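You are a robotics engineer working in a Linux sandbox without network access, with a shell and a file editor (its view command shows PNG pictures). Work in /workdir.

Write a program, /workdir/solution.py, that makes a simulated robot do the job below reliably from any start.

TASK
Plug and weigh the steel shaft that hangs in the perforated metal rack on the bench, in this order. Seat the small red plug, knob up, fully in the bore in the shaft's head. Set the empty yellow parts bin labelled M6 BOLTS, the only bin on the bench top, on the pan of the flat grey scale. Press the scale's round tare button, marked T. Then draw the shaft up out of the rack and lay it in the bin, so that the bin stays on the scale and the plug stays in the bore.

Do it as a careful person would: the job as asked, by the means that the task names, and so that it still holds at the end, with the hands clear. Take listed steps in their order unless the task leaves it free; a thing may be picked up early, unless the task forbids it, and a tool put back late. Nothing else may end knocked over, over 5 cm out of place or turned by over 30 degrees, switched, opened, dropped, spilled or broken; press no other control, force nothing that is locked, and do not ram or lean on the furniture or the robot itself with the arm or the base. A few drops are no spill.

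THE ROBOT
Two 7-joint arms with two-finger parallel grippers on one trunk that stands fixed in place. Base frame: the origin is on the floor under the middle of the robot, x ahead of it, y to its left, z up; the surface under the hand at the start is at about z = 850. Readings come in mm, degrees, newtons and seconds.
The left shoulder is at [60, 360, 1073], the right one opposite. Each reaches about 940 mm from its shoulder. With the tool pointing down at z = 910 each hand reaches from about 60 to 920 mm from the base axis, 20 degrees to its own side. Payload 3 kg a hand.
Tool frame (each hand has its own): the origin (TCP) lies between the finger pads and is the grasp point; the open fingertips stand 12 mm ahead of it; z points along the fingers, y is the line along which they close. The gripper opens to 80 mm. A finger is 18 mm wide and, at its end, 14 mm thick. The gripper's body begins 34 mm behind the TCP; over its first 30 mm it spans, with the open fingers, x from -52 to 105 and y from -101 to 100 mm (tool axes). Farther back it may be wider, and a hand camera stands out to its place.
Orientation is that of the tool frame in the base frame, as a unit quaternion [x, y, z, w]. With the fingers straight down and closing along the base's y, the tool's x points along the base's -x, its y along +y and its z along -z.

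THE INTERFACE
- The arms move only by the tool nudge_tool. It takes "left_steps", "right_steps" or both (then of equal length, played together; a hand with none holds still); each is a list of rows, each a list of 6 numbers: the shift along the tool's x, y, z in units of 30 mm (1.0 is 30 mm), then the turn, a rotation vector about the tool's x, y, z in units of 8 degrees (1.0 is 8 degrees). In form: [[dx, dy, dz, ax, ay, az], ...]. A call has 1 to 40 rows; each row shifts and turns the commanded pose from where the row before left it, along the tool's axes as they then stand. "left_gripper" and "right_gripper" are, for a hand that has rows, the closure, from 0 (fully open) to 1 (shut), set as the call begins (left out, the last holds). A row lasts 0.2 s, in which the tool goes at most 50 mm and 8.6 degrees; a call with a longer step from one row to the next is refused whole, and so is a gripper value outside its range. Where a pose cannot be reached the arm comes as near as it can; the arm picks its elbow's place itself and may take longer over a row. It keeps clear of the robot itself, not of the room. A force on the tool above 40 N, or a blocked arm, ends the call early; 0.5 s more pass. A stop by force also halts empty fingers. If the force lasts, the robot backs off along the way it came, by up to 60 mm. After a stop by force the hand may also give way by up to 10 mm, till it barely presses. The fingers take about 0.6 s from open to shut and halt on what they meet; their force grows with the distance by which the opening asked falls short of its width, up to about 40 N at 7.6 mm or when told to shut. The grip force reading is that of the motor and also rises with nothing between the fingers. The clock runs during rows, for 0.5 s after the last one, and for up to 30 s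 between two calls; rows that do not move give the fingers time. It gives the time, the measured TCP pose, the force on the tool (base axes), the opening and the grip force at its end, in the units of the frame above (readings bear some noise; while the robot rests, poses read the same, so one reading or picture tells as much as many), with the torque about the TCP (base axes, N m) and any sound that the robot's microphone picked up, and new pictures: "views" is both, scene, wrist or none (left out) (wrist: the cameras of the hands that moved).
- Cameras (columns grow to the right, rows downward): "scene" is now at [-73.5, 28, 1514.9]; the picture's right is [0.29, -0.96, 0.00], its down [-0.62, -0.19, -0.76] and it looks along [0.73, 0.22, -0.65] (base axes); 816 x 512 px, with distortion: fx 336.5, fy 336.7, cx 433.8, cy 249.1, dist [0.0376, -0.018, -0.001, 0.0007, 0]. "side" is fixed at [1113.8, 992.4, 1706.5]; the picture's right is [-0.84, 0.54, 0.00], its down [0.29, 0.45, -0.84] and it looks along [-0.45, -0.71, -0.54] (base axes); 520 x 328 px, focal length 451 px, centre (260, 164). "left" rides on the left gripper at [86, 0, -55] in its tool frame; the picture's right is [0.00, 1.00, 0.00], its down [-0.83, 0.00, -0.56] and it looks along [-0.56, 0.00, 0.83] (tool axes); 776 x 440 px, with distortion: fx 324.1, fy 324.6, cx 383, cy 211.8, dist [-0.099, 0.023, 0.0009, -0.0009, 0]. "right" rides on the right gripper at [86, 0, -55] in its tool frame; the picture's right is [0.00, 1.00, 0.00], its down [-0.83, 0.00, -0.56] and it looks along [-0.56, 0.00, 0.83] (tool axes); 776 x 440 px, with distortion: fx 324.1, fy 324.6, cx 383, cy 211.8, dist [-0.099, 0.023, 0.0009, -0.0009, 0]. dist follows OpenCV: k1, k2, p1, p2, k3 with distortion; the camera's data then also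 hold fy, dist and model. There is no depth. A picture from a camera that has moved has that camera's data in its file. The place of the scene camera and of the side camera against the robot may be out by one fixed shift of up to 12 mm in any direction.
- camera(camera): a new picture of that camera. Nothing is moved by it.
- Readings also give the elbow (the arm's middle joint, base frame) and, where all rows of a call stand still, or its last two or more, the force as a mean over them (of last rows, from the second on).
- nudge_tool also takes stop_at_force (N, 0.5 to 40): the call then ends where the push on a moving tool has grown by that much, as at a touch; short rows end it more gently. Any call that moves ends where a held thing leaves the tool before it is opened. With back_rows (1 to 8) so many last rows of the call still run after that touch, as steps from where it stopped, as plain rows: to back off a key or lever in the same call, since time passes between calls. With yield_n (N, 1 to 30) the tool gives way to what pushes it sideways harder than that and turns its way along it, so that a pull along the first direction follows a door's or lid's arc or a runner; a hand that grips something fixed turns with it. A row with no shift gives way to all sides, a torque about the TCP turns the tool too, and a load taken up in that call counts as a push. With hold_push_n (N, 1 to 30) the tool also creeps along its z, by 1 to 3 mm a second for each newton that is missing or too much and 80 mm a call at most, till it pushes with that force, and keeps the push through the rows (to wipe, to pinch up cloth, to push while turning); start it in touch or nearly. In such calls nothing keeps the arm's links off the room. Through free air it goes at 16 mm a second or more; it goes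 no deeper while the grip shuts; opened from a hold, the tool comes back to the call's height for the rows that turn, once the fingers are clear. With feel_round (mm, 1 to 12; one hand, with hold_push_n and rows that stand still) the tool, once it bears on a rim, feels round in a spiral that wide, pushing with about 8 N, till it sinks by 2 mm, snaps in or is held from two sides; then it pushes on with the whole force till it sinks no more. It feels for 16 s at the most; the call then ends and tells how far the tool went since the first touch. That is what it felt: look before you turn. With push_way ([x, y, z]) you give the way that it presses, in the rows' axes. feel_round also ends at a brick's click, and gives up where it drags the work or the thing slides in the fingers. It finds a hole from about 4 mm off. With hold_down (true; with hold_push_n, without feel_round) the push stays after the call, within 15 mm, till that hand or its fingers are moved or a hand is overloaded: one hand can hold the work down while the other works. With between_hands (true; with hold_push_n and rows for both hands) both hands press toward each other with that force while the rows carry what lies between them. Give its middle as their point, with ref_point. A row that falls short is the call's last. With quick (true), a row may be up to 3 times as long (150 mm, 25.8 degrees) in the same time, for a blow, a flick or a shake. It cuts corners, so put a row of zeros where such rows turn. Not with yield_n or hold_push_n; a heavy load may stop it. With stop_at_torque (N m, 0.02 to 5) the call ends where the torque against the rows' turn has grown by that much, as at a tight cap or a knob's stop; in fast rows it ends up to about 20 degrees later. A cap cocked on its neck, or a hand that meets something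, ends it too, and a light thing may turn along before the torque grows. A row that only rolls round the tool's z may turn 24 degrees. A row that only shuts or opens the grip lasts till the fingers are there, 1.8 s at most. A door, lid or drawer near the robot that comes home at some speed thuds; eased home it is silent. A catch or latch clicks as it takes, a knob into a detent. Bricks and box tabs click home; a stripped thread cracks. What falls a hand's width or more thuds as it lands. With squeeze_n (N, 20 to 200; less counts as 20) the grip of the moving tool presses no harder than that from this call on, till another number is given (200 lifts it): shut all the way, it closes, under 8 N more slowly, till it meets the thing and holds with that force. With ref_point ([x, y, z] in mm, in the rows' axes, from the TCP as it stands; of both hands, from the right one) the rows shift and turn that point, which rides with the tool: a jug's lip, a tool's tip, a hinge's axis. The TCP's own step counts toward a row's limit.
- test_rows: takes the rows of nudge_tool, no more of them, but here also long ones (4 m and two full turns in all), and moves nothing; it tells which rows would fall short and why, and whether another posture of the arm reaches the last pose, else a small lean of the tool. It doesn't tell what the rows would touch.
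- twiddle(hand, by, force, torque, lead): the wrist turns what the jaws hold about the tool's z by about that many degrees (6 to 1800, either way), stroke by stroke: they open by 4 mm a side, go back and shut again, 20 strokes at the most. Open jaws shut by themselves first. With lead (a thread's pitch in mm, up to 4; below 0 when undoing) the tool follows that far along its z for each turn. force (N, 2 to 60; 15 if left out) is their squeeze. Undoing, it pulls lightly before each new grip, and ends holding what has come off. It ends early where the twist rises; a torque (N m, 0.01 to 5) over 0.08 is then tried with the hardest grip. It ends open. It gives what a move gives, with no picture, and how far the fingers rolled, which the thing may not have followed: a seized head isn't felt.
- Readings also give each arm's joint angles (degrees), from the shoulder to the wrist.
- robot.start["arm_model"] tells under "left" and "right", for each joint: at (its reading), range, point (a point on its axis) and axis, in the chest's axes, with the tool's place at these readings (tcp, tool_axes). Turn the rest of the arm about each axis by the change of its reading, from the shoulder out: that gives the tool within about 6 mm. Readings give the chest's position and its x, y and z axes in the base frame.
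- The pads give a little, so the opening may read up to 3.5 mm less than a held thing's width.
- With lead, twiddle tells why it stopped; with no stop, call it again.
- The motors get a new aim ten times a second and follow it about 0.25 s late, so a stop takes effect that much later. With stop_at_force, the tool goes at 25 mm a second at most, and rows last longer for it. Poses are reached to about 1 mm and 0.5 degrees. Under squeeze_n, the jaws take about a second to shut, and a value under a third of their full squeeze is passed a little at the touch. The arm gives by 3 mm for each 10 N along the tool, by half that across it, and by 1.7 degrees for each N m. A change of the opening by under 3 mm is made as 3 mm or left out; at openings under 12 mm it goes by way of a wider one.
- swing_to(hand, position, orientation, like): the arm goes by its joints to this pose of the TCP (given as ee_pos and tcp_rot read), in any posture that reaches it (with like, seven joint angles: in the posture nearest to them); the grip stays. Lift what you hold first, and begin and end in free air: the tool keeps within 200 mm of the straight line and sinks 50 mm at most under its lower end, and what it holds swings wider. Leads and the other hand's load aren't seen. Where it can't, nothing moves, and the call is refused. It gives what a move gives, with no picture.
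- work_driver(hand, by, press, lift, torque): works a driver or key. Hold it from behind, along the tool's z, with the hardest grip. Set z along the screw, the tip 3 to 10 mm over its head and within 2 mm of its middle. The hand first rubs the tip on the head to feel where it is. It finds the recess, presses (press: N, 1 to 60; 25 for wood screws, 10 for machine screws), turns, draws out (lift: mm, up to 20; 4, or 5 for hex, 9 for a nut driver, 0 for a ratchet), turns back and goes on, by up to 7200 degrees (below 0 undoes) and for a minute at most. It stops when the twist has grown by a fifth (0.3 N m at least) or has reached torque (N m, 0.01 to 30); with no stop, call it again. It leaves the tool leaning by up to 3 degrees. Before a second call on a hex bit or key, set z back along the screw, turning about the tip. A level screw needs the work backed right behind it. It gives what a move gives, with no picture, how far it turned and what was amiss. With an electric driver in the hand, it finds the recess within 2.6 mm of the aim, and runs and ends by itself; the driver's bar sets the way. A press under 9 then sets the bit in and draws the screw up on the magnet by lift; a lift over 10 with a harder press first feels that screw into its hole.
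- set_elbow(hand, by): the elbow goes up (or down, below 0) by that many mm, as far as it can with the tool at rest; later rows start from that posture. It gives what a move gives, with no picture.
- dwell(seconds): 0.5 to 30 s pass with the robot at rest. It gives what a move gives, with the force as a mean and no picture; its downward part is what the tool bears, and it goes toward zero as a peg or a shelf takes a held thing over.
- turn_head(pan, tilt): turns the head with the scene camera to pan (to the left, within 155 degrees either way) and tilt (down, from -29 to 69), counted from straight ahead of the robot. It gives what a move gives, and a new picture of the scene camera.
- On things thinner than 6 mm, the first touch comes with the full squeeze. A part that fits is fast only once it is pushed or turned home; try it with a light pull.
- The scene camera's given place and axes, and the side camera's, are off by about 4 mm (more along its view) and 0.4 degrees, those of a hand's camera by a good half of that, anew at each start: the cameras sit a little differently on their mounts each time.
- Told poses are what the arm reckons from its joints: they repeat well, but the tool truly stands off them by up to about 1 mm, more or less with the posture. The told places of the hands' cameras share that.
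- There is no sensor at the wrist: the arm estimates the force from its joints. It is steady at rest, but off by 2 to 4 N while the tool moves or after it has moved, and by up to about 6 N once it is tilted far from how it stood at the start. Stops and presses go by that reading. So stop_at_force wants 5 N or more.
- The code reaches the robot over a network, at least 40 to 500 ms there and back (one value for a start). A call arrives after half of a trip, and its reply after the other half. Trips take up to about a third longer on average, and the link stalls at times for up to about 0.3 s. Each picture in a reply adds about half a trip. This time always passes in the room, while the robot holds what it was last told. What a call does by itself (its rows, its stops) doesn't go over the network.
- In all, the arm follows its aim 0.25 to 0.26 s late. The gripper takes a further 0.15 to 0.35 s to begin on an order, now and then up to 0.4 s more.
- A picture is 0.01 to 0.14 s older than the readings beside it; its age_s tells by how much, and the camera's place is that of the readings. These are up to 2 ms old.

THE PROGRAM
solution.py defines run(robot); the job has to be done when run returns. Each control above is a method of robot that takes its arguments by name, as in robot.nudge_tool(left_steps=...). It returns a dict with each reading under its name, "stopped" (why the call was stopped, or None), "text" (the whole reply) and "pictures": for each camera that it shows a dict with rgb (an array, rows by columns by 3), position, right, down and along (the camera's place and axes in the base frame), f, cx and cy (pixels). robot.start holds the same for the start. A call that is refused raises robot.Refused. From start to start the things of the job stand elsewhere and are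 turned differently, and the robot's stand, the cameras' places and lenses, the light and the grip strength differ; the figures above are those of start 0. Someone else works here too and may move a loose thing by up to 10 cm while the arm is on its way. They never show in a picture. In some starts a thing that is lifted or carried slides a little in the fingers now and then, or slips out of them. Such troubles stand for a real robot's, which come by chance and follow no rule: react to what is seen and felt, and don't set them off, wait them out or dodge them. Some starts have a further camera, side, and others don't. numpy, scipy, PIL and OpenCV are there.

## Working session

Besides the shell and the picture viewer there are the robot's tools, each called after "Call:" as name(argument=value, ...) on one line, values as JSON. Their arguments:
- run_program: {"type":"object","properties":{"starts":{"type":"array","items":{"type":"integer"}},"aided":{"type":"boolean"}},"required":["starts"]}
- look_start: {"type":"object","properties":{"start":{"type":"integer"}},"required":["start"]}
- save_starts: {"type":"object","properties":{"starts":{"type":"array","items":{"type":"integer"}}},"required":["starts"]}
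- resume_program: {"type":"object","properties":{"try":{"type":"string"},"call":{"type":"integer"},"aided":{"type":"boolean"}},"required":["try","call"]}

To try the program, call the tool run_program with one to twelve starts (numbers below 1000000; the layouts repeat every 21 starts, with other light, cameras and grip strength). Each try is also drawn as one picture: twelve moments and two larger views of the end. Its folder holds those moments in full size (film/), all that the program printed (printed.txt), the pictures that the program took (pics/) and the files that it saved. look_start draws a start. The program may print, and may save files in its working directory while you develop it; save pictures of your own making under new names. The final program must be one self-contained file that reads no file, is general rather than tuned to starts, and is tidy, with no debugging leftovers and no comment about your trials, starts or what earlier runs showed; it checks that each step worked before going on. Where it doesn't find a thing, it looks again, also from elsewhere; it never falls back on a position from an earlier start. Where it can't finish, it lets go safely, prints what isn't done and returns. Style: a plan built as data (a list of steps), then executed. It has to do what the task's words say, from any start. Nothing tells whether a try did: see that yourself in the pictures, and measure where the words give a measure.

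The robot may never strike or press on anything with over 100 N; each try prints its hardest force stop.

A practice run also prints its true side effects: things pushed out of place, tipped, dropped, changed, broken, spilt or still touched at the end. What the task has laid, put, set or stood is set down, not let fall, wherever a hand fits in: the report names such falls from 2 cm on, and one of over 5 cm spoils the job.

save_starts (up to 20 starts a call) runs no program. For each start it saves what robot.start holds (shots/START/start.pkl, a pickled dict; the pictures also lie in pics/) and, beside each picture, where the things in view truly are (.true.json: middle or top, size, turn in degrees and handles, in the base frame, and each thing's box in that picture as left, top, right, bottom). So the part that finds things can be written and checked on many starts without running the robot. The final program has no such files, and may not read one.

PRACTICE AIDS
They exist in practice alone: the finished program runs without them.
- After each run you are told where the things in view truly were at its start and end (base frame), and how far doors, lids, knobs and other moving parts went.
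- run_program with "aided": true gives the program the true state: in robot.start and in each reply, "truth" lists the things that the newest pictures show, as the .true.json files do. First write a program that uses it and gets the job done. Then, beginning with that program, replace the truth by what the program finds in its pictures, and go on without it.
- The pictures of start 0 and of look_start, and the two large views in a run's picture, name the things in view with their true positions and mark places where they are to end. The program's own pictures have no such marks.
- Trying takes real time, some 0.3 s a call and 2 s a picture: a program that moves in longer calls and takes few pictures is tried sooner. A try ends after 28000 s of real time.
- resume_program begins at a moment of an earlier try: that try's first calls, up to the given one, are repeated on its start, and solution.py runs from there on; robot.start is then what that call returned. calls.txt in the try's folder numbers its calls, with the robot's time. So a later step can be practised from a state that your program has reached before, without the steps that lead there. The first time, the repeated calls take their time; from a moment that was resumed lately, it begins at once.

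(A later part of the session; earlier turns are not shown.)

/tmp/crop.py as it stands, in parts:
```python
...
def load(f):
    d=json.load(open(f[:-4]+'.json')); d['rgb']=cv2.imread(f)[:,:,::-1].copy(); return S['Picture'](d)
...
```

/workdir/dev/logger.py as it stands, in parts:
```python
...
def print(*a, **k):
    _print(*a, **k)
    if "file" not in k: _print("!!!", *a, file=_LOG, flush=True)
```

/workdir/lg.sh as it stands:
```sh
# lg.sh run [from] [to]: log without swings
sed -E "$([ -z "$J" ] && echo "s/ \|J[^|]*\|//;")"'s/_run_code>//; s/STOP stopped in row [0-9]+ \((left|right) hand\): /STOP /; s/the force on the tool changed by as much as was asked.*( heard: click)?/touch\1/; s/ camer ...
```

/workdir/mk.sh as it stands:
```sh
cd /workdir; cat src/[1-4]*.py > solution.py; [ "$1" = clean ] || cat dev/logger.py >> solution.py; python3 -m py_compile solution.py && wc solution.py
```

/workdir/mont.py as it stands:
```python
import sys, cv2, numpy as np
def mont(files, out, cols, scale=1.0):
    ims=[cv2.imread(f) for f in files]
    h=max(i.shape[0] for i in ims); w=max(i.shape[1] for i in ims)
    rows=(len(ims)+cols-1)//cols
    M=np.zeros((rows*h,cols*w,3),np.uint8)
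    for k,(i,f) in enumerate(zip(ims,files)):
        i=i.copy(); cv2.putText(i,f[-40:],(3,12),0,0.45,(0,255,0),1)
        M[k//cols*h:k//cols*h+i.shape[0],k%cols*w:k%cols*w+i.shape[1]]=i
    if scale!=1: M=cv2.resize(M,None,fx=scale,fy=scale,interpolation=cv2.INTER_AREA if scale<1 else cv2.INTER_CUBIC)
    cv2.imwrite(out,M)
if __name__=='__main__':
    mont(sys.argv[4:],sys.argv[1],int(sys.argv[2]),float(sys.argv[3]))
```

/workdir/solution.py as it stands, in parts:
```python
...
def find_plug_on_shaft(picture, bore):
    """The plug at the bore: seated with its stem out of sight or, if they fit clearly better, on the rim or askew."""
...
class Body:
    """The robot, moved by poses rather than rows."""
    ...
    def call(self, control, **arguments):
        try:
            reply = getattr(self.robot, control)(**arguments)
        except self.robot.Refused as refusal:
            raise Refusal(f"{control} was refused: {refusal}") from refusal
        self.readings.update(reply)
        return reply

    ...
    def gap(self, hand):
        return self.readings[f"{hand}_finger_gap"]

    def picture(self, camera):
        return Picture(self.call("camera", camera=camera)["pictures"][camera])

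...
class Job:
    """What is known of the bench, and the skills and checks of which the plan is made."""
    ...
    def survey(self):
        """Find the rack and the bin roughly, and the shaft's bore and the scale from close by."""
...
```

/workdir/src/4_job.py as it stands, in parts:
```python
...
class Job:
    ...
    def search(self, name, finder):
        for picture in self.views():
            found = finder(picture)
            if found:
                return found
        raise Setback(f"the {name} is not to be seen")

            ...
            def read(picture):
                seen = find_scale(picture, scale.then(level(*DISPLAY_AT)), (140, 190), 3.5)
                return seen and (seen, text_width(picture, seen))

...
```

View /tmp/m.png

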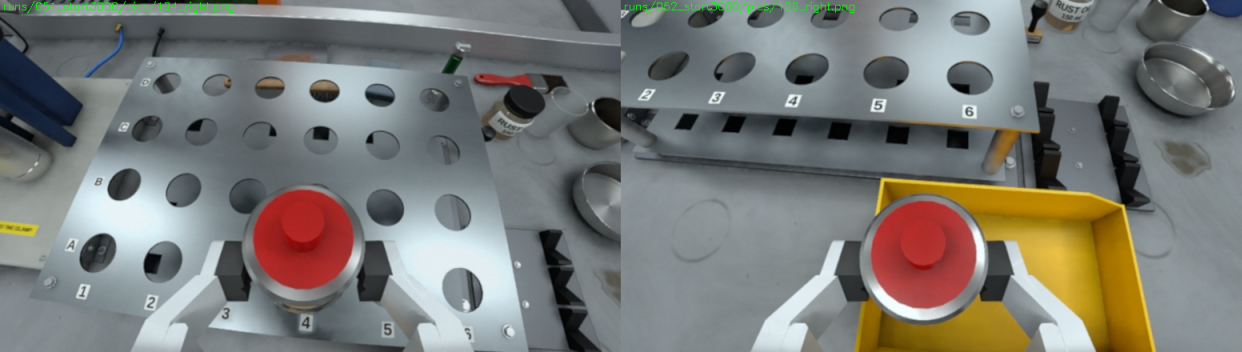

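```bash
cd /workdir && ls runs/053_start3012/pics | grep png | tr '\n' ' ' | cut -c1-700; echo; sed -n '125,142p' runs/053_start3012/calls.txt | cut -c1-150; cd runs; python3 ../mont.py /tmp/m.png 2 1 053_start3014/pics/104_right.png 053_start3014/pics/122_right.png 053_start3014/pics/123_right.png 053_start3014/pics/126_right.png
```

```text
000_left.png 000_right.png 000_scene.png 000_side.png 004_scene.png 007_left.png 012_right.png 015_right.png 024_left.png 030_left.png 032_left.png 040_left.png 051_left.png 058_right.png 063_left.png 071_right.png 088_left.png 090_left.png 103_left.png 107_left.png 112_left.png 120_left.png 124_left.png 128_left.png 132_right.png 133_right.png 136_right.png 142_left.png 146_left.png 149_left.png 152_left.png 153_left.png 155_left.png 158_left.png 163_left.png 166_left.png 168_left.png 169_left.png 171_left.png 175_left.png 179_left.png 182_left.png 184_left.png 185_left.png 189_left.png 193_left.png 198_left.png 201_left.png 205_right.png 206_right.png 210_right.png 215_left.png 219_left.pn

125 222.7 s swing_to
126 222.9 s camera
127 224.8 s nudge_tool
128 227.3 s swing_to
129 227.5 s camera
130 229.6 s swing_to
131 232.4 s swing_to
132 232.7 s test_rows
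133 232.8 s camera
134 234.8 s swing_to
135 237.0 s swing_to
136 237.1 s camera
137 239.2 s swing_to
138 239.4 s camera
139 239.8 s camera
140 241.8 s swing_to
141 241.9 s camera
142 243.8 s nudge_tool
```

View /tmp/m.png

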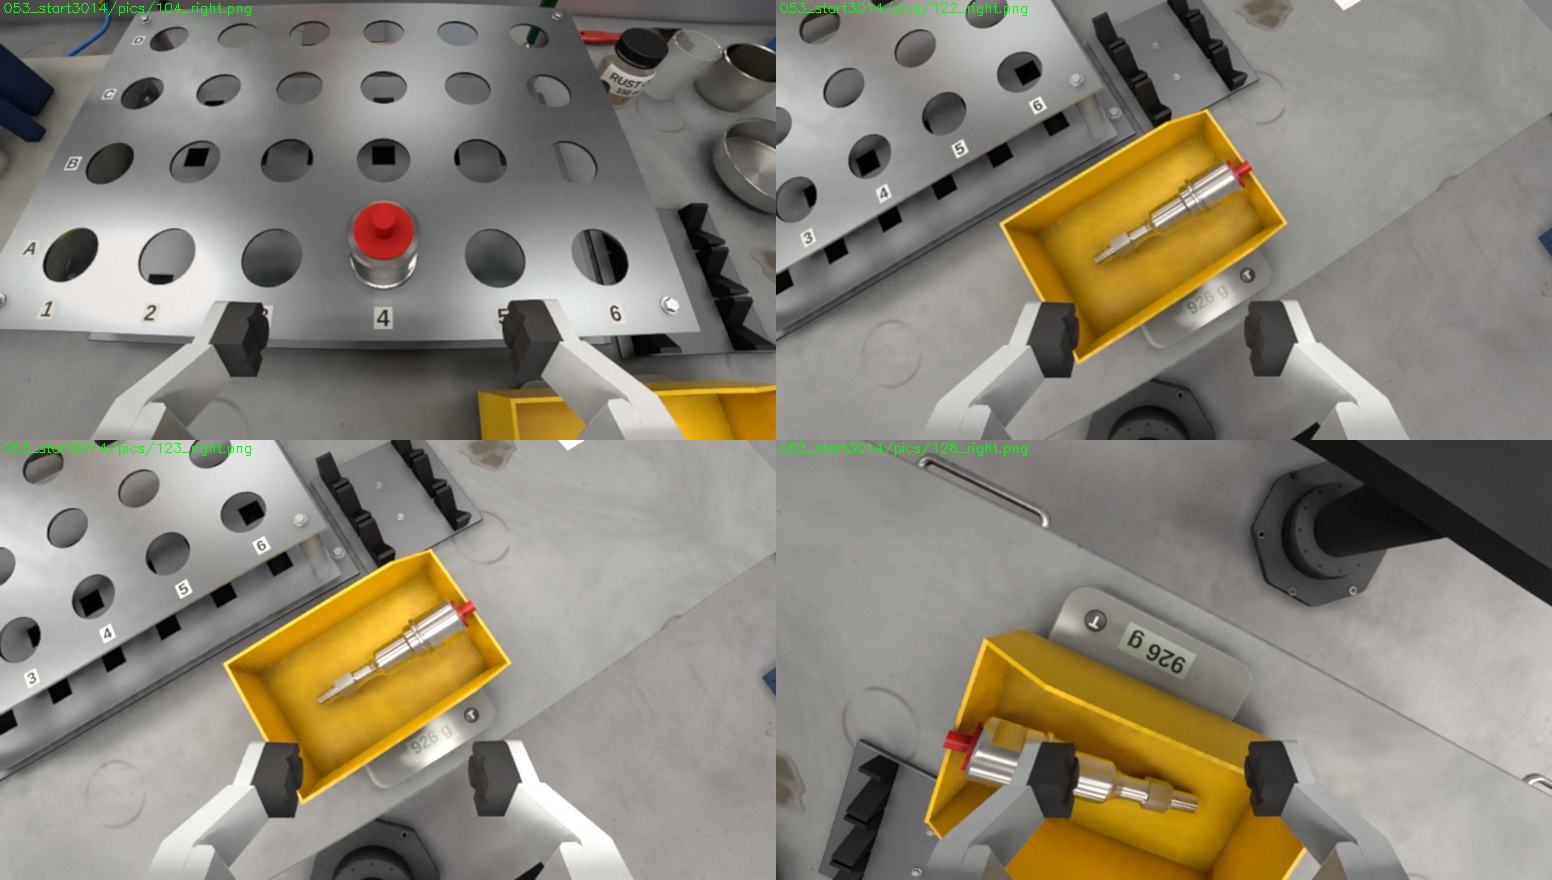

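```bash
cd /workdir && cat > /tmp/binmove.py <<'EOF'
import re,glob,sys,numpy as np
lo=int(sys.argv[1]); thr=float(sys.argv[2]); n=0
for d in sorted(glob.glob('runs/0*/log.txt')):
    run=int(d[5:8]); s=int(re.search(r'start(\d+)',d).group(1))
    if run<lo: continue
    L=open(d).read().split('\n')
    ks=[k for k,l in enumerate(L) if re.search(r'(lay|lower)_shaft>release>grip',l)]
    for k in ks:
        B=lambda l:np.array([float(x) for x in re.search(r'\[([^\]]*)\]',l).group(1).split()]+[float(l.split('yaw')[1].split()[0])])
        b0=[B(l) for l in L[:k] if 'find_bin -> [' in l]; b1=[B(l) for l in L[k:] if 'find_bin -> [' in l]
        if not b0 or not b1: continue
        b0,b1=b0[-1],b1[0]; ch=[l for l in L[:k] if 'early=' in l][-1]
        z=[float(re.search(r' [lr] \[([^\]]*)\]',l).group(1).split()[2]) for l in L[k-8:k] if 'settle>feel' in l]
        n+=1
        if np.hypot(*(b1-b0)[:2])>thr: print(d[5:-8],s%21,'yaw %.0f'%b0[3],np.round(b1-b0,1)[[0,1,3]],z,ch.split('->')[1][:50])
print(n)
EOF
python3 /tmp/binmove.py 25 5; cd runs; python3 ../mont.py /tmp/m.png 2 1 053_start3012/pics/112_left.png 053_start3012/pics/124_left.png 053_start3012/pics/128_left.png 053_start3012/film/11*.png
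```

```text
026_start13 13 yaw -88 [-8.7  3.8  1.9] [1042.1, 1042.1, 909.0]  ('right', 15, 'azimuth=-7 spin=180 early=0') (1.0
027_start31 10 yaw 90 [ 2.8 -4.3  0.3] [1030.6, 1030.6, 916.5, 916.0]  ('left', 12, 'azimuth=4 spin=180 early=0') (0.9s)
027_start32 11 yaw 91 [-5.1 -4.9 -1.2] [1037.3, 1037.3, 909.4]  ('right', 0, 'azimuth=30 spin=0 early=0') (0.7s)
027_start33 12 yaw -90 [-3.8  4.   0.8] [1035.2, 1035.2, 913.1, 911.6]  ('left', 10, 'azimuth=-17 spin=0 early=0') (0.6s)
028_start40 19 yaw -90 [-7.1  7.   2.5] [1036.1, 1036.1, 910.4, 909.4]  ('right', 12, 'azimuth=9 spin=180 early=0') (1.0s
028_start42 0 yaw 90 [-5.5 -3.7 -0.2] [1035.7, 1035.7, 913.2, 912.8]  ('left', 11, 'azimuth=16 spin=180 early=0') (1.0s
028_start43 1 yaw 91 [ 1.4 -6.2  0.9] [1035.4, 1035.3, 909.8]  ('right', 6, 'azimuth=29 spin=180 early=1') (0.8s
031_start36 15 yaw 90 [ 5.1 -1.  -0.1] [1035.6, 1035.6, 911.3, 911.2]  ('right', 3, 'azimuth=29 spin=180 early=0') (0.7s
031_start57 15 yaw 89 [ 2.4 -5.4  0.9] [1036.2, 1036.1, 909.0]  ('right', 7, 'azimuth=29 spin=180 early=1') (0.7s
031_start78 15 yaw 90 [ 3.5 -3.6  0.2] [1035.1, 1035.1, 910.5, 910.5]  ('right', 6, 'azimuth=29 spin=180 early=1') (0.7s
031_start85 1 yaw 91 [ 2.1 -6.   0.4] [1041.1, 1040.7, 909.4]  ('right', 7, 'azimuth=29 spin=180 early=1') (0.7s
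032_start50 8 yaw 91 [-2.2  6.   0. ] [1035.7, 1036.0, 917.5, 916.8]  ('left', 7, 'azimuth=69 spin=180 early=0') (0.7s)
032_start53 11 yaw 90 [-2.7 -7.  -1.1] [1035.3, 1035.3, 910.5]  ('right', -1, 'azimuth=31 spin=0 early=0') (0.8s)
032_start56 14 yaw -90 [-6.5  5.9  2.2] [1035.7, 1035.7, 910.4, 910.2]  ('right', 15, 'azimuth=3 spin=180 early=0') (1.1s
033_start15 15 yaw 90 [ 2.4 -4.4  0.4] [1035.1, 1035.0, 911.4, 911.3]  ('right', 6, 'azimuth=29 spin=180 early=1') (0.7s
033_start9 9 yaw 90 [ 0.9 -6.7 -0.4] [1036.0, 1036.3, 912.4, 911.8]  ('left', 12, 'azimuth=30 spin=180 early=0') (0.9s
035_start120 15 yaw 91 [ 2.  -6.9  0.8] [1035.7, 1035.5, 911.3, 911.0]  ('right', 7, 'azimuth=29 spin=180 early=1') (0.7s
035_start59 17 yaw 90 [-0.4 -6.7 -1.4] [1034.3, 1034.3, 912.2, 911.8]  ('left', 7, 'azimuth=-4 spin=180 early=0') (0.9s)
035_start60 18 yaw -89 [-5.4  3.3  0.5] [1041.2, 1041.3, 908.9]  ('right', 13, 'azimuth=5 spin=180 early=0') (1.0s
035_start63 0 yaw 91 [-6.3 -2.5  0.1] [1042.2, 1042.2, 909.6, 909.5]  ('left', 14, 'azimuth=16 spin=180 early=0') (0.9s
035_start68 5 yaw 90 [-2.1 -6.  -0.3] [1035.7, 1035.8, 913.3, 912.9]  ('left', 13, 'azimuth=3 spin=180 early=0') (0.9s)
037_start1001 14 yaw -89 [-4.   6.3  1.5] [1035.4, 1035.4, 910.2]  ('right', 13, 'azimuth=-12 spin=180 early=0') (0.
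041_start2005 10 yaw 90 [-5.9 -3.7 -1.2] [1040.6, 1040.6, 908.7]  ('left', 12, 'azimuth=34 spin=180 early=0') (0.9s
041_start2006 11 yaw 90 [8.  8.5 0. ] [1035.3, 1035.2, 911.4, 911.5]  ('right', 2, 'azimuth=30 spin=0 early=0') (0.8s)
041_start2009 14 yaw -89 [-7.5  8.   1.9] [1038.0, 1038.0, 909.3]  ('right', 15, 'azimuth=3 spin=180 early=0') (1.0s
042_start14 14 yaw -89 [-12.5   3.8   2.4] [1040.4, 1040.3, 908.8]  ('right', 16, 'azimuth=-12 spin=180 early=0') (1.
042_start5 5 yaw 90 [-2.3 -6.  -1.1] [1034.9, 1034.9, 910.3, 910.0]  ('left', 7, 'azimuth=48 spin=180 early=0') (0.9s)
042_start9 9 yaw 90 [ 0.1 -7.9 -0.3] [1042.0, 1042.0, 908.9]  ('left', 11, 'azimuth=30 spin=180 early=0') (0.9s
044_start2013 18 yaw -90 [-3.1  7.1  1.1] [1035.6, 1035.6, 913.7, 912.3]  ('right', 13, 'azimuth=5 spin=180 early=0') (0.9s
044_start2020 4 yaw 91 [-4.5 -6.  -1.2] [1034.7, 1034.7, 911.4, 911.5]  ('left', 10, 'azimuth=33 spin=180 early=0') (0.6s
044_start2023 7 yaw 90 [ -8.6 -11.8  -1.1] [1036.6, 1036.6, 908.1]  ('left', 10, 'azimuth=33 spin=180 early=0') (0.6s
045_start1 1 yaw 91 [-3.2 -6.4 -1. ] [1038.4, 1038.8, 909.4, 908.5]  ('right', 4, 'azimuth=44 spin=180 early=0') (0.8s
046_start12 12 yaw -89 [-4.9  5.4  0.9] [1043.8, 1043.8, 909.3]  ('left', 4, 'azimuth=-17 spin=0 early=0') (0.7s)
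046_start20 20 yaw -90 [-4.7  6.6  2. ] [1041.6, 1041.7, 909.1]  ('right', 14, 'azimuth=1 spin=180 early=0') (1.1s
046_start25 4 yaw 91 [-8.1 -7.2 -1.4] [1030.4, 1030.2, 915.7, 915.2]  ('left', 14, 'azimuth=-12 spin=180 early=0') (0.7
046_start32 11 yaw 91 [-5.4 -6.  -0.9] [1034.7, 1034.7, 909.7, 909.7]  ('right', 1, 'azimuth=30 spin=0 early=0') (0.8s)
046_start9 9 yaw 90 [-2.9 -8.7 -1.4] [1045.1, 1045.1, 909.2]  ('left', 11, 'azimuth=16 spin=180 early=0') (1.1s
047_start16 16 yaw -89 [-4.7  5.9  1.2] [1037.7, 1037.7, 909.0]  ('right', 14, 'azimuth=-14 spin=180 early=0') (0.
050_start3006 3 yaw -89 [-3.2  7.8  1.4] [1037.4, 1037.4, 909.7]  ('right', 13, 'azimuth=15 spin=180 early=0') (0.9
050_start3008 5 yaw 90 [-6.4 -2.2 -0.2] [1036.0, 1036.0, 915.5, 914.5]  ('left', 17, 'azimuth=3 spin=180 early=0') (1.0s)
053_start3000 18 yaw -89 [-5.9  1.8  1.7] [1036.1, 1036.1, 913.3, 912.0]  ('right', 16, 'azimuth=5 spin=180 early=0') (1.1s
053_start3014 11 yaw -90 [-10.8  17.5   2.5] [1036.8, 1036.8, 926.9, 927.1]  ('right', 12, 'azimuth=1 spin=180 early=0') (0.9s
053_start3015 12 yaw -90 [-3.4  8.3  1.2] [1034.8, 1034.8, 910.5, 910.4]  ('left', 7, 'azimuth=-18 spin=0 early=0') (0.8s)
053_start3016 13 yaw -89 [-7.8  5.8  2.4] [1036.7, 1036.7, 910.9, 910.0]  ('right', 13, 'azimuth=-7 spin=180 early=0') (1.2
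053_start3021 18 yaw -90 [ 1.3 -5.  -0.1] [1035.6, 1035.6, 917.2, 916.5]  ('right', 14, 'azimuth=5 spin=180 early=0') (1.0s
134
```

View /tmp/m.png

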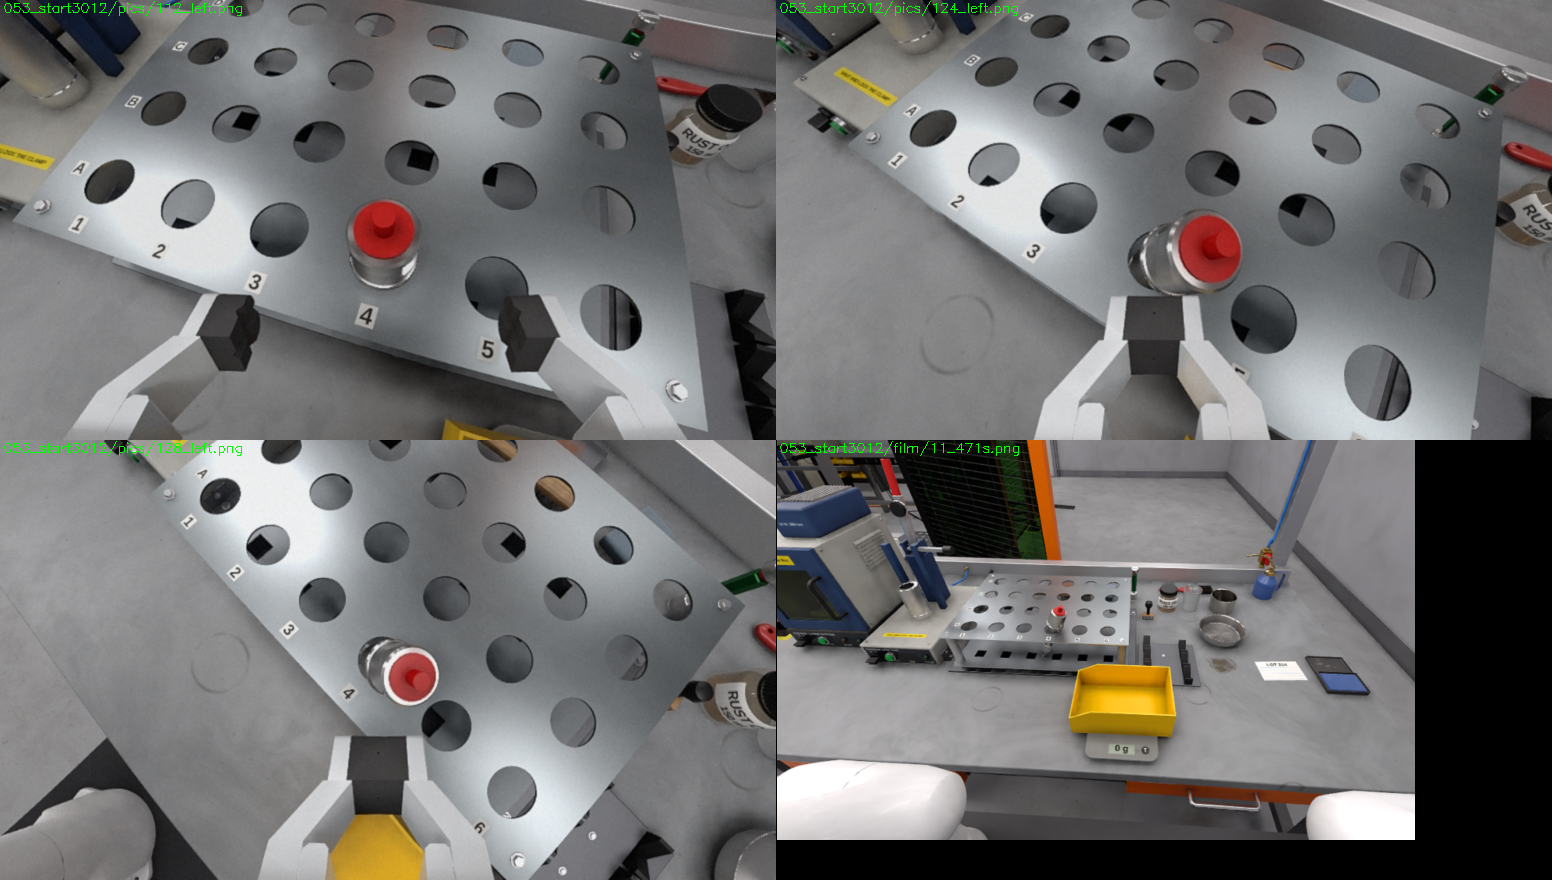

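```bash
cd /workdir && sed -n '78,96p' runs/053_start3014/calls.txt | cut -c1-150; cat > dev/fine.py <<'EOF'


# ---- dev hook: lean in small calls, with the truth
def _run(robot):
    job = Job(robot)
    job.survey()
    job.bore = find_plug_on_shaft(job.body.picture("right"), job.bore.at) or job.bore
_carry = Job.carry
def carry(self, hand, way, gaps, name, **options):
    if name == "shaft" and len(way) > 10:
        for k in range(0, len(way), 2):
            _carry(self, hand, way[k:k + 2], gaps, name, **options)
            self.body.call("camera", camera="scene")
    else:
        _carry(self, hand, way, gaps, name, **options)
        if name == "shaft": self.body.call("camera", camera="scene")
Job.carry = carry
_feel = Body.feel
def feel(self, *a, **k):
    r = _feel(self, *a, **k)
    if self.gap(a[0]) > 39 and self.gap(a[0]) < 50: self.call("camera", camera="scene")
    return r
Body.feel = feel
EOF
sh mk.sh; cat dev/fine.py >> solution.py
```

```text
78 161.8 s swing_to
79 164.1 s swing_to
80 164.3 s test_rows
81 164.7 s camera
82 166.3 s nudge_tool
83 168.7 s nudge_tool
84 171.1 s nudge_tool
85 173.3 s nudge_tool
86 176.3 s nudge_tool
87 178.7 s nudge_tool
88 180.1 s nudge_tool
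89 186.1 s nudge_tool
90 188.2 s nudge_tool
91 189.8 s nudge_tool
92 191.8 s nudge_tool
93 193.2 s nudge_tool
94 195.0 s nudge_tool
95 197.6 s swing_to
96 197.9 s camera
 1678 10168 84377 solution.py
```

Call:
run_program(starts=[3014], aided=true)

```text
start 3014: the program ran to its end; ended at 587 s after 337 calls; force stops 0; side effects: none; picture: runs/054_start3014/film.png
truly, at the start (base frame, mm): red bore plug middle [641.0, -707.0, 867.0], turned -22.0 degrees; shaft bore at A4 top [750.0, -168.0, 999.0], turned -90.0 degrees; yellow parts bin middle [575.0, 42.0, 893.0], turned -169.0 degrees; kitchen scale pan top [573.0, -380.0, 868.0], turned -90.0 degrees; kitchen scale tare button middle [469.0, -435.0, 869.0], slid to -0.0 (shut 0.0, open 2.0); steel shaft middle [750.0, -168.0, 948.0], turned -16.0 degrees; kitchen scale middle [555.0, -380.0, 859.0], turned -90.0 degrees
truly, at the end (base frame, mm): red bore plug middle [572.0, -461.0, 930.0], turned -39.0 degrees; shaft bore at A4 top [572.0, -421.0, 918.0], turned -180.0 degrees; yellow parts bin middle [570.0, -356.0, 911.0], turned 2.0 degrees; kitchen scale pan top [573.0, -380.0, 868.0], turned -90.0 degrees; kitchen scale tare button middle [469.0, -435.0, 869.0], slid to -0.0 (shut 0.0, open 2.0); steel shaft middle [572.0, -372.0, 904.0], turned -133.0 degrees
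truly, parts that move: kitchen scale tare button slides from 0 (shut) to 2 (open) mm: -0 at the start, -0 to 1.7 on the way, -0 at the end; clamp wedge bolt slides from 0 (shut) to 72 (open) mm: 0 at the start, 0 to 0 on the way, 0 at the end; right bench drawer slides from 0 (shut) to 340 (open) mm: 0 at the start, 0 to 0 on the way, 0 at the end; leak tester start button slides from 0 (shut) to 4 (open) mm: -0 at the start, -0 to -0 on the way, -0 at the end; left bench drawer slides from 0 (shut) to 340 (open) mm: 0 at the start, 0 to 0 on the way, 0 at the end
lay the shaft in the bin: the plugged shaft is neither in the rack nor in the bin
lay the shaft in the bin: the plugged shaft is neither in the rack nor in the bin
lay the shaft in the bin: the plugged shaft is neither in the rack nor in the bin
lay the shaft in the bin: the plugged shaft is neither in the rack nor in the bin
lay the shaft in the bin: the plugged shaft is neither in the rack nor in the bin
lay the shaft in the bin: the plugged shaft is neither in the rack nor in the bin
lay the shaft in the bin: the plugged shaft is neither in the rack nor in the bin
lay the shaft in the bin: the plugged shaft is neither in the rack nor in the bin
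lay the shaft in the bin: the plugged shaft is neither in the rack nor in the bin
Not done: lay the shaft in the bin
```

```bash
cd /workdir && sh lg.sh 054_start3014 80 118 | grep -v "'scene'" | cut -c1-140; python3 - <<'EOF'
import json
for t in json.load(open('/workdir/shots/0/pics/000_scene.true.json'))['things']: print(t['name'], {k:v for k,v in t.items() if k not in('name','box')})
EOF
```

```text
 80 t=158 attempt>lay_shaft>move r [ 719.8 -168.5 1039.6] F[-0.8  3.2  0. ] g80.0
 81 t=160 lay_shaft>feel>feel r [ 750.3 -168.2 1022.3] F[1.  3.6 0.1] g80.0
 82 t=162 lay_shaft>grasp>grip r [ 750.2 -168.2 1022.4] F[1.  3.6 0.2] g43.2
 83 t=164 carry>carry>move r [ 749.8 -168.5 1176.3] F[ 1.8  2.8 -9.4] g43.2
          TRUE plug [749.0, -169.0, 1193.0] 24.0 1
          TRUE shaft [750.0, -168.0, 1102.0] -16.0 0
          TRUE plug [750.0, -169.0, 1193.0] 24.0 0
          TRUE shaft [750.0, -169.0, 1102.0] -16.0 0
 85 t=168 carry>carry>move r [ 572.4 -287.9 1050.8] F[  1.6   2.  -10.6] g43.2
          TRUE plug [572.0, -288.0, 1066.0] -21.0 0
          TRUE shaft [572.0, -287.0, 975.0] -60.0 0
          TRUE plug [572.0, -287.0, 1066.0] -21.0 0
          TRUE shaft [571.0, -287.0, 975.0] -60.0 0
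 87 t=171 settle>feel>feel r [ 571.9 -287.  1036.7] F[ 1.   2.7 -7.7] g43.2 STOP touch
          TRUE plug [572.0, -287.0, 1052.0] -22.0 0
          TRUE shaft [571.0, -287.0, 961.0] -61.0 0
 89 t=172 settle>feel>feel r [ 572.9 -287.6 1036.6] F[ 1.1  0.5 -9.1] g43.2 STOP touch
          TRUE plug [572.0, -288.0, 1052.0] -22.0 1
          TRUE shaft [572.0, -287.0, 961.0] -61.0 1
          TRUE plug [573.0, -288.0, 1052.0] -22.0 1
 91 t=174 carry>carry>move r [ 572.8 -301.4 1039.7] F[  0.    3.2 -10.9] g43.2
          TRUE plug [573.0, -303.0, 1056.0] -25.0 5
          TRUE shaft [573.0, -295.0, 964.0] -64.0 5
 93 t=177 carry>carry>move r [ 572.5 -330.7 1036.8] F[ 0.4  2.1 -7.8] g43.2
          TRUE plug [572.0, -334.0, 1051.0] -36.0 9
          TRUE shaft [577.0, -320.0, 961.0] -75.0 9
 95 t=179 carry>carry>move r [ 572.2 -358.1 1031.6] F[2.6 0.2 4.4] g43.2
          TRUE plug [572.0, -364.0, 1046.0] -44.0 19
          TRUE shaft [578.0, -335.0, 959.0] -84.0 18
 97 t=181 carry>carry>move r [ 573.  -383.6 1010.3] F[-0.1  1.6 -6.9] g43.2
          TRUE plug [573.0, -393.0, 1022.0] -51.0 36
          TRUE bin [570.0, -355.0, 911.0] 2.0 0
          TRUE shaft [572.0, -339.0, 948.0] -98.0 36
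 99 t=183 carry>carry>move r [ 572.8 -407.6  996.8] F[-0.5  0.9 -5.2] g43.2
          TRUE plug [573.0, -419.0, 1007.0] -59.0 44
          TRUE shaft [572.0, -355.0, 941.0] -112.0 44
101 t=186 carry>carry>move r [ 572.1 -426.8  975.1] F[-2.5  1.6 -5.2] g43.2
          TRUE plug [572.0, -440.0, 983.0] -60.0 54
          TRUE bin [569.0, -354.0, 911.0] 2.0 0
          TRUE shaft [572.0, -365.0, 930.0] -123.0 54
103 t=187 carry>carry>move r [ 572.8 -442.4  951.2] F[-0.6  1.1 -5.6] g43.2
          TRUE plug [573.0, -456.0, 957.0] -53.0 64
          TRUE bin [570.0, -353.0, 911.0] 2.0 0
          TRUE shaft [572.0, -373.0, 917.0] -132.0 64
105 t=189 carry>carry>move r [ 573.  -448.7  938.1] F[-0.4 -0.6 -5.3] g43.2
          TRUE plug [573.0, -463.0, 942.0] -47.0 69
          TRUE shaft [572.0, -377.0, 910.0] -138.0 69
107 t=191 settle>feel>feel r [ 572.7 -451.8  929.8] F[ 0.4  1.6 -5.1] g43.2 STOP touch
          TRUE plug [573.0, -466.0, 933.0] -40.0 74
          TRUE bin [570.0, -355.0, 911.0] 2.0 0
          TRUE shaft [572.0, -379.0, 905.0] -143.0 73
          TRUE plug [572.0, -466.0, 933.0] -40.0 74
109 t=193 settle>feel>feel r [ 572.7 -452.5  929.4] F[-0.5  1.5 -4.4] g43.2 STOP touch
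          TRUE plug [573.0, -467.0, 933.0] -45.0 71
          TRUE bin [570.0, -356.0, 911.0] 2.0 0
          TRUE shaft [573.0, -379.0, 905.0] -143.0 73
          TRUE plug [573.0, -467.0, 932.0] -45.0 71
111 t=196 lower_shaft>release>grip r [ 572.7 -452.5  929.3] F[-1.2  2.1 -0.2] g56.3
          TRUE plug [572.0, -461.0, 930.0] -39.0 69
          TRUE shaft [572.0, -372.0, 904.0] -133.0 74
112 t=197 lay_shaft>lower_shaft>rise r [ 572.5 -451.9  989. ] F[-0.9  0.8  0.7] g56.3
113 t=199 lay_shaft>lower_shaft>rise r [ 572.7 -452.  1089.8] F[-0.5  0.7 -0.4] g56.3
115 t=202 close_up>inspect>picture 'right'}
        share 0.94/0.65
      find_bin -> [ 570.5 -357.   868. ] yaw -87.1 (0.1s)
116 t=202 attempt>shaft_is_in_bin>picture 'right'}
      shows_laid_plug -> False (0.1s)
118 t=206 close_up>inspect>picture 'right'}
      find_scale -> [ 570.9 -372.6  868. ] yaw 3.2 (0.5s)
      text_width -> 48.5 (0.0s)
      choose(120) -> ('right', 13, 'azimuth=1 spin=180 early=0') (0.6s)
red bore plug {'centre': [637.0, -281.0, 867.0], 'size': [34.0, 34.0, 34.0], 'yaw': -26.0, 'tilt': 0, 'foot_top_z': [850.0, 884.0]}
shaft bore at A4 {'top': [800.0, 182.0, 999.0], 'size': [28.0, 28.0], 'yaw': -90.0}
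yellow parts bin {'centre': [603.0, 329.0, 893.0], 'size': [150.0, 243.0, 87.0], 'yaw': 172.0, 'tilt': 0, 'foot_top_z': [850.0, 937.0]}
kitchen scale pan {'top': [623.0, -30.0, 868.0], 'size': [146.0, 140.0], 'yaw': -90.0}
kitchen scale tare button {'centre': [519.0, -85.0, 869.0], 'handles': [[519.0, -85.0, 871.0]], 'moves': 'slides', 'axis': [0.0, 0.0, -1.0], 'now': -0.0, 'shut_open': [0.0, 2.0]}
steel shaft {'centre': [800.0, 182.0, 948.0], 'size': [47.0, 47.0, 180.0], 'yaw': -16.0, 'tilt': 0, 'foot_top_z': [858.0, 1038.0]}
kitchen scale {'centre': [605.0, -30.0, 859.0], 'size': [170.0, 220.0, 18.0], 'yaw': -90.0, 'tilt': 0, 'foot_top_z': [850.0, 868.0]}
```

```bash
cd /workdir && cat > /tmp/slips.py <<'EOF'
import re,glob,numpy as np
seen=set()
P=lambda l:np.array([float(x) for x in re.search(r' [lr] \[([^\]]*)\]',l).group(1).split()])
for d in sorted(glob.glob('runs/0*/log.txt')):
    L=open(d).read().split('\n'); g=None
    for l in L:
        if 'grasp>grip' in l: g=l; lost=False
        elif g and not lost and ('carry' in l or 'insert' in l or 'settle' in l or 'make_safe' in l) and 't=' in l and ' [' in l and re.search(r' g([\d.]+)',l):
            gap=float(re.search(r' g([\d.]+)',l).group(1)); g0=float(re.search(r' g([\d.]+)',g).group(1))
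            if g0>1 and ('left the tool' in l or gap<1 and 'carry' in l):
                lost=True; v=P(l)-P(g)
                print(d[5:-8], g.split()[2].split('>')[0], 'g0',g0,'gap',gap,'side %.0f up %.0f'%(np.hypot(*v[:2]),v[2]), 'STOP' if 'STOP' in l else '', l.split()[2])
        if 'release' in l: g=None
EOF
python3 /tmp/slips.py | sort -k2,2 -s
```

```text
023_start15 lay_shaft g0 43.4 gap 0.0 side 1 up 107 STOP lay_shaft>carry>move
024_start2 lay_shaft g0 43.3 gap 0.0 side 1 up 107 STOP lay_shaft>carry>move
025_start11 lay_shaft g0 43.3 gap 0.0 side 0 up 106 STOP lay_shaft>carry>move
026_start20 lay_shaft g0 43.5 gap 0.0 side 1 up 109 STOP lay_shaft>carry>move
027_start31 lay_shaft g0 43.2 gap 0.0 side 1 up 115 STOP lay_shaft>carry>move
028_start34 lay_shaft g0 43.1 gap 0.0 side 1 up 108 STOP lay_shaft>carry>move
028_start39 lay_shaft g0 43.2 gap 0.0 side 1 up 114 STOP lay_shaft>carry>move
033_start9 lay_shaft g0 43.5 gap 0.0 side 1 up 122 STOP lay_shaft>carry>move
034_start10 lay_shaft g0 43.3 gap 0.0 side 1 up 107 STOP lay_shaft>carry>move
034_start10 lay_shaft g0 43.2 gap 0.0 side 1 up 106 STOP lay_shaft>carry>move
034_start10 lay_shaft g0 43.2 gap 0.0 side 1 up 108 STOP lay_shaft>carry>move
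034_start14 lay_shaft g0 43.2 gap 0.0 side 1 up 108 STOP lay_shaft>carry>move
041_start2005 lay_shaft g0 43.3 gap 0.0 side 1 up 116 STOP lay_shaft>carry>move
041_start2005 lay_shaft g0 43.4 gap 0.0 side 2 up 113 STOP lay_shaft>carry>move
042_start0 lay_shaft g0 43.5 gap 0.0 side 1 up 105 STOP _drop>carry>move
042_start14 lay_shaft g0 43.2 gap 23.0 side 1 up 107 STOP _drop>carry>move
044_start2014 lay_shaft g0 43.3 gap 0.0 side 0 up 100 STOP lay_shaft>carry>move
046_start12 lay_shaft g0 43.3 gap 0.0 side 0 up 107 STOP _drop>carry>move
046_start25 lay_shaft g0 43.2 gap 0.0 side 1 up 116 STOP _drop>carry>move
047_start16 lay_shaft g0 43.2 gap 0.0 side 1 up 107 STOP lay_shaft>carry>move
050_start3000 lay_shaft g0 43.2 gap 13.7 side 219 up 72 STOP _run_code>attempt>make_safe
053_start3012 lay_shaft g0 43.7 gap 0.0 side 0 up 130 STOP lay_shaft>carry>move
042_start10 move_bin g0 2.9 gap 0.0 side 198 up 70 STOP _drop>carry>move
042_start10 move_bin g0 2.9 gap 0.0 side 248 up 33 STOP _drop>carry>move
043_start32 move_bin g0 2.8 gap 0.0 side 142 up 33 STOP _drop>carry>move
046_start25 move_bin g0 3.0 gap 0.0 side 20 up 34 STOP _drop>carry>move
047_start16 move_bin g0 3.0 gap 0.0 side 141 up 34 STOP move_bin>carry>move
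049_start10 move_bin g0 2.9 gap 0.0 side 175 up 34 STOP _cut>carry>move
050_start3003 move_bin g0 2.9 gap 0.0 side 64 up 33 STOP move_bin>carry>move
050_start3005 move_bin g0 2.9 gap 0.0 side 83 up 34 STOP move_bin>carry>move
050_start3006 move_bin g0 2.9 gap 0.0 side 321 up 34 STOP move_bin>carry>move
050_start3006 move_bin g0 2.9 gap 0.0 side 102 up 33 STOP move_bin>carry>move
050_start3007 move_bin g0 2.9 gap 0.0 side 93 up 34 STOP move_bin>carry>move
053_start3018 move_bin g0 3.0 gap 0.0 side 37 up 34 STOP move_bin>carry>move
053_start3018 move_bin g0 3.0 gap 0.0 side 228 up 33 STOP move_bin>carry>move
023_start15 place_bin g0 2.8 gap 0.0 side 45 up 68 STOP place_bin>carry>move
025_start11 place_bin g0 3.0 gap 0.0 side 178 up 33 STOP place_bin>carry>move
025_start11 place_bin g0 3.0 gap 0.0 side 46 up 34 STOP place_bin>carry>move
027_start30 place_bin g0 2.8 gap 0.0 side 122 up 35 STOP place_bin>carry>move
027_start31 place_bin g0 3.1 gap 0.0 side 67 up 33 STOP place_bin>carry>move
028_start34 place_bin g0 2.8 gap 0.0 side 57 up 33 STOP place_bin>carry>move
028_start41 place_bin g0 2.9 gap 0.0 side 90 up 33 STOP place_bin>carry>move
032_start50 place_bin g0 3.0 gap 0.0 side 27 up 34 STOP place_bin>carry>move
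033_start17 place_bin g0 2.8 gap 0.0 side 110 up 33 STOP place_bin>carry>move
033_start17 place_bin g0 2.8 gap 0.0 side 85 up 34 STOP place_bin>carry>move
041_start2005 place_bin g0 2.9 gap 0.0 side 162 up 34 STOP place_bin>carry>move
041_start2005 place_bin g0 2.9 gap 0.0 side 94 up 34 STOP place_bin>carry>move
041_start2009 place_bin g0 2.9 gap 0.0 side 20 up 34 STOP place_bin>carry>move
027_start27 take_plug g0 10.8 gap 0.0 side 554 up 198 STOP seat_plug>carry>move
034_start10 take_plug g0 10.9 gap 0.0 side 39 up 38 STOP _run_code>attempt>make_safe
035_start67 take_plug g0 10.9 gap 0.0 side 272 up 42 STOP seat_plug>carry>move
037_start2 take_plug g0 10.5 gap 0.0 side 5 up 30 STOP _drop>carry>move
038_start10 take_plug g0 10.9 gap 0.0 side 75 up 46 STOP _drop>carry>move
043_start2 take_plug g0 10.9 gap 0.0 side 167 up 195 STOP seat_plug>insert_plug>feel
043_start25 take_plug g0 11.1 gap 0.0 side 54 up 185 STOP _drop>carry>move
044_start2023 take_plug g0 10.8 gap 0.0 side 313 up 44 STOP seat_plug>carry>move
045_start0 take_plug g0 10.5 gap 0.0 side 81 up 47 STOP _run_code>attempt>make_safe
046_start12 take_plug g0 10.7 gap 0.0 side 512 up 40 STOP _drop>carry>move
046_start19 take_plug g0 32.8 gap 0.0 side 1 up 30 STOP _drop>carry>move
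046_start32 take_plug g0 11.2 gap 0.0 side 500 up 188 STOP _drop>carry>move
046_start32 take_plug g0 32.5 gap 0.0 side 3 up 30 STOP _drop>carry>move
050_start3006 take_plug g0 11.2 gap 0.0 side 584 up 199 STOP seat_plug>carry>move
050_start3011 take_plug g0 10.9 gap 0.0 side 159 up 59 STOP seat_plug>carry>move
053_start3016 take_plug g0 11.2 gap 0.0 side 418 up 200 STOP insert_plug>carry>move
053_start3018 take_plug g0 10.6 gap 0.0 side 525 up 198 STOP seat_plug>insert_plug>feel
```

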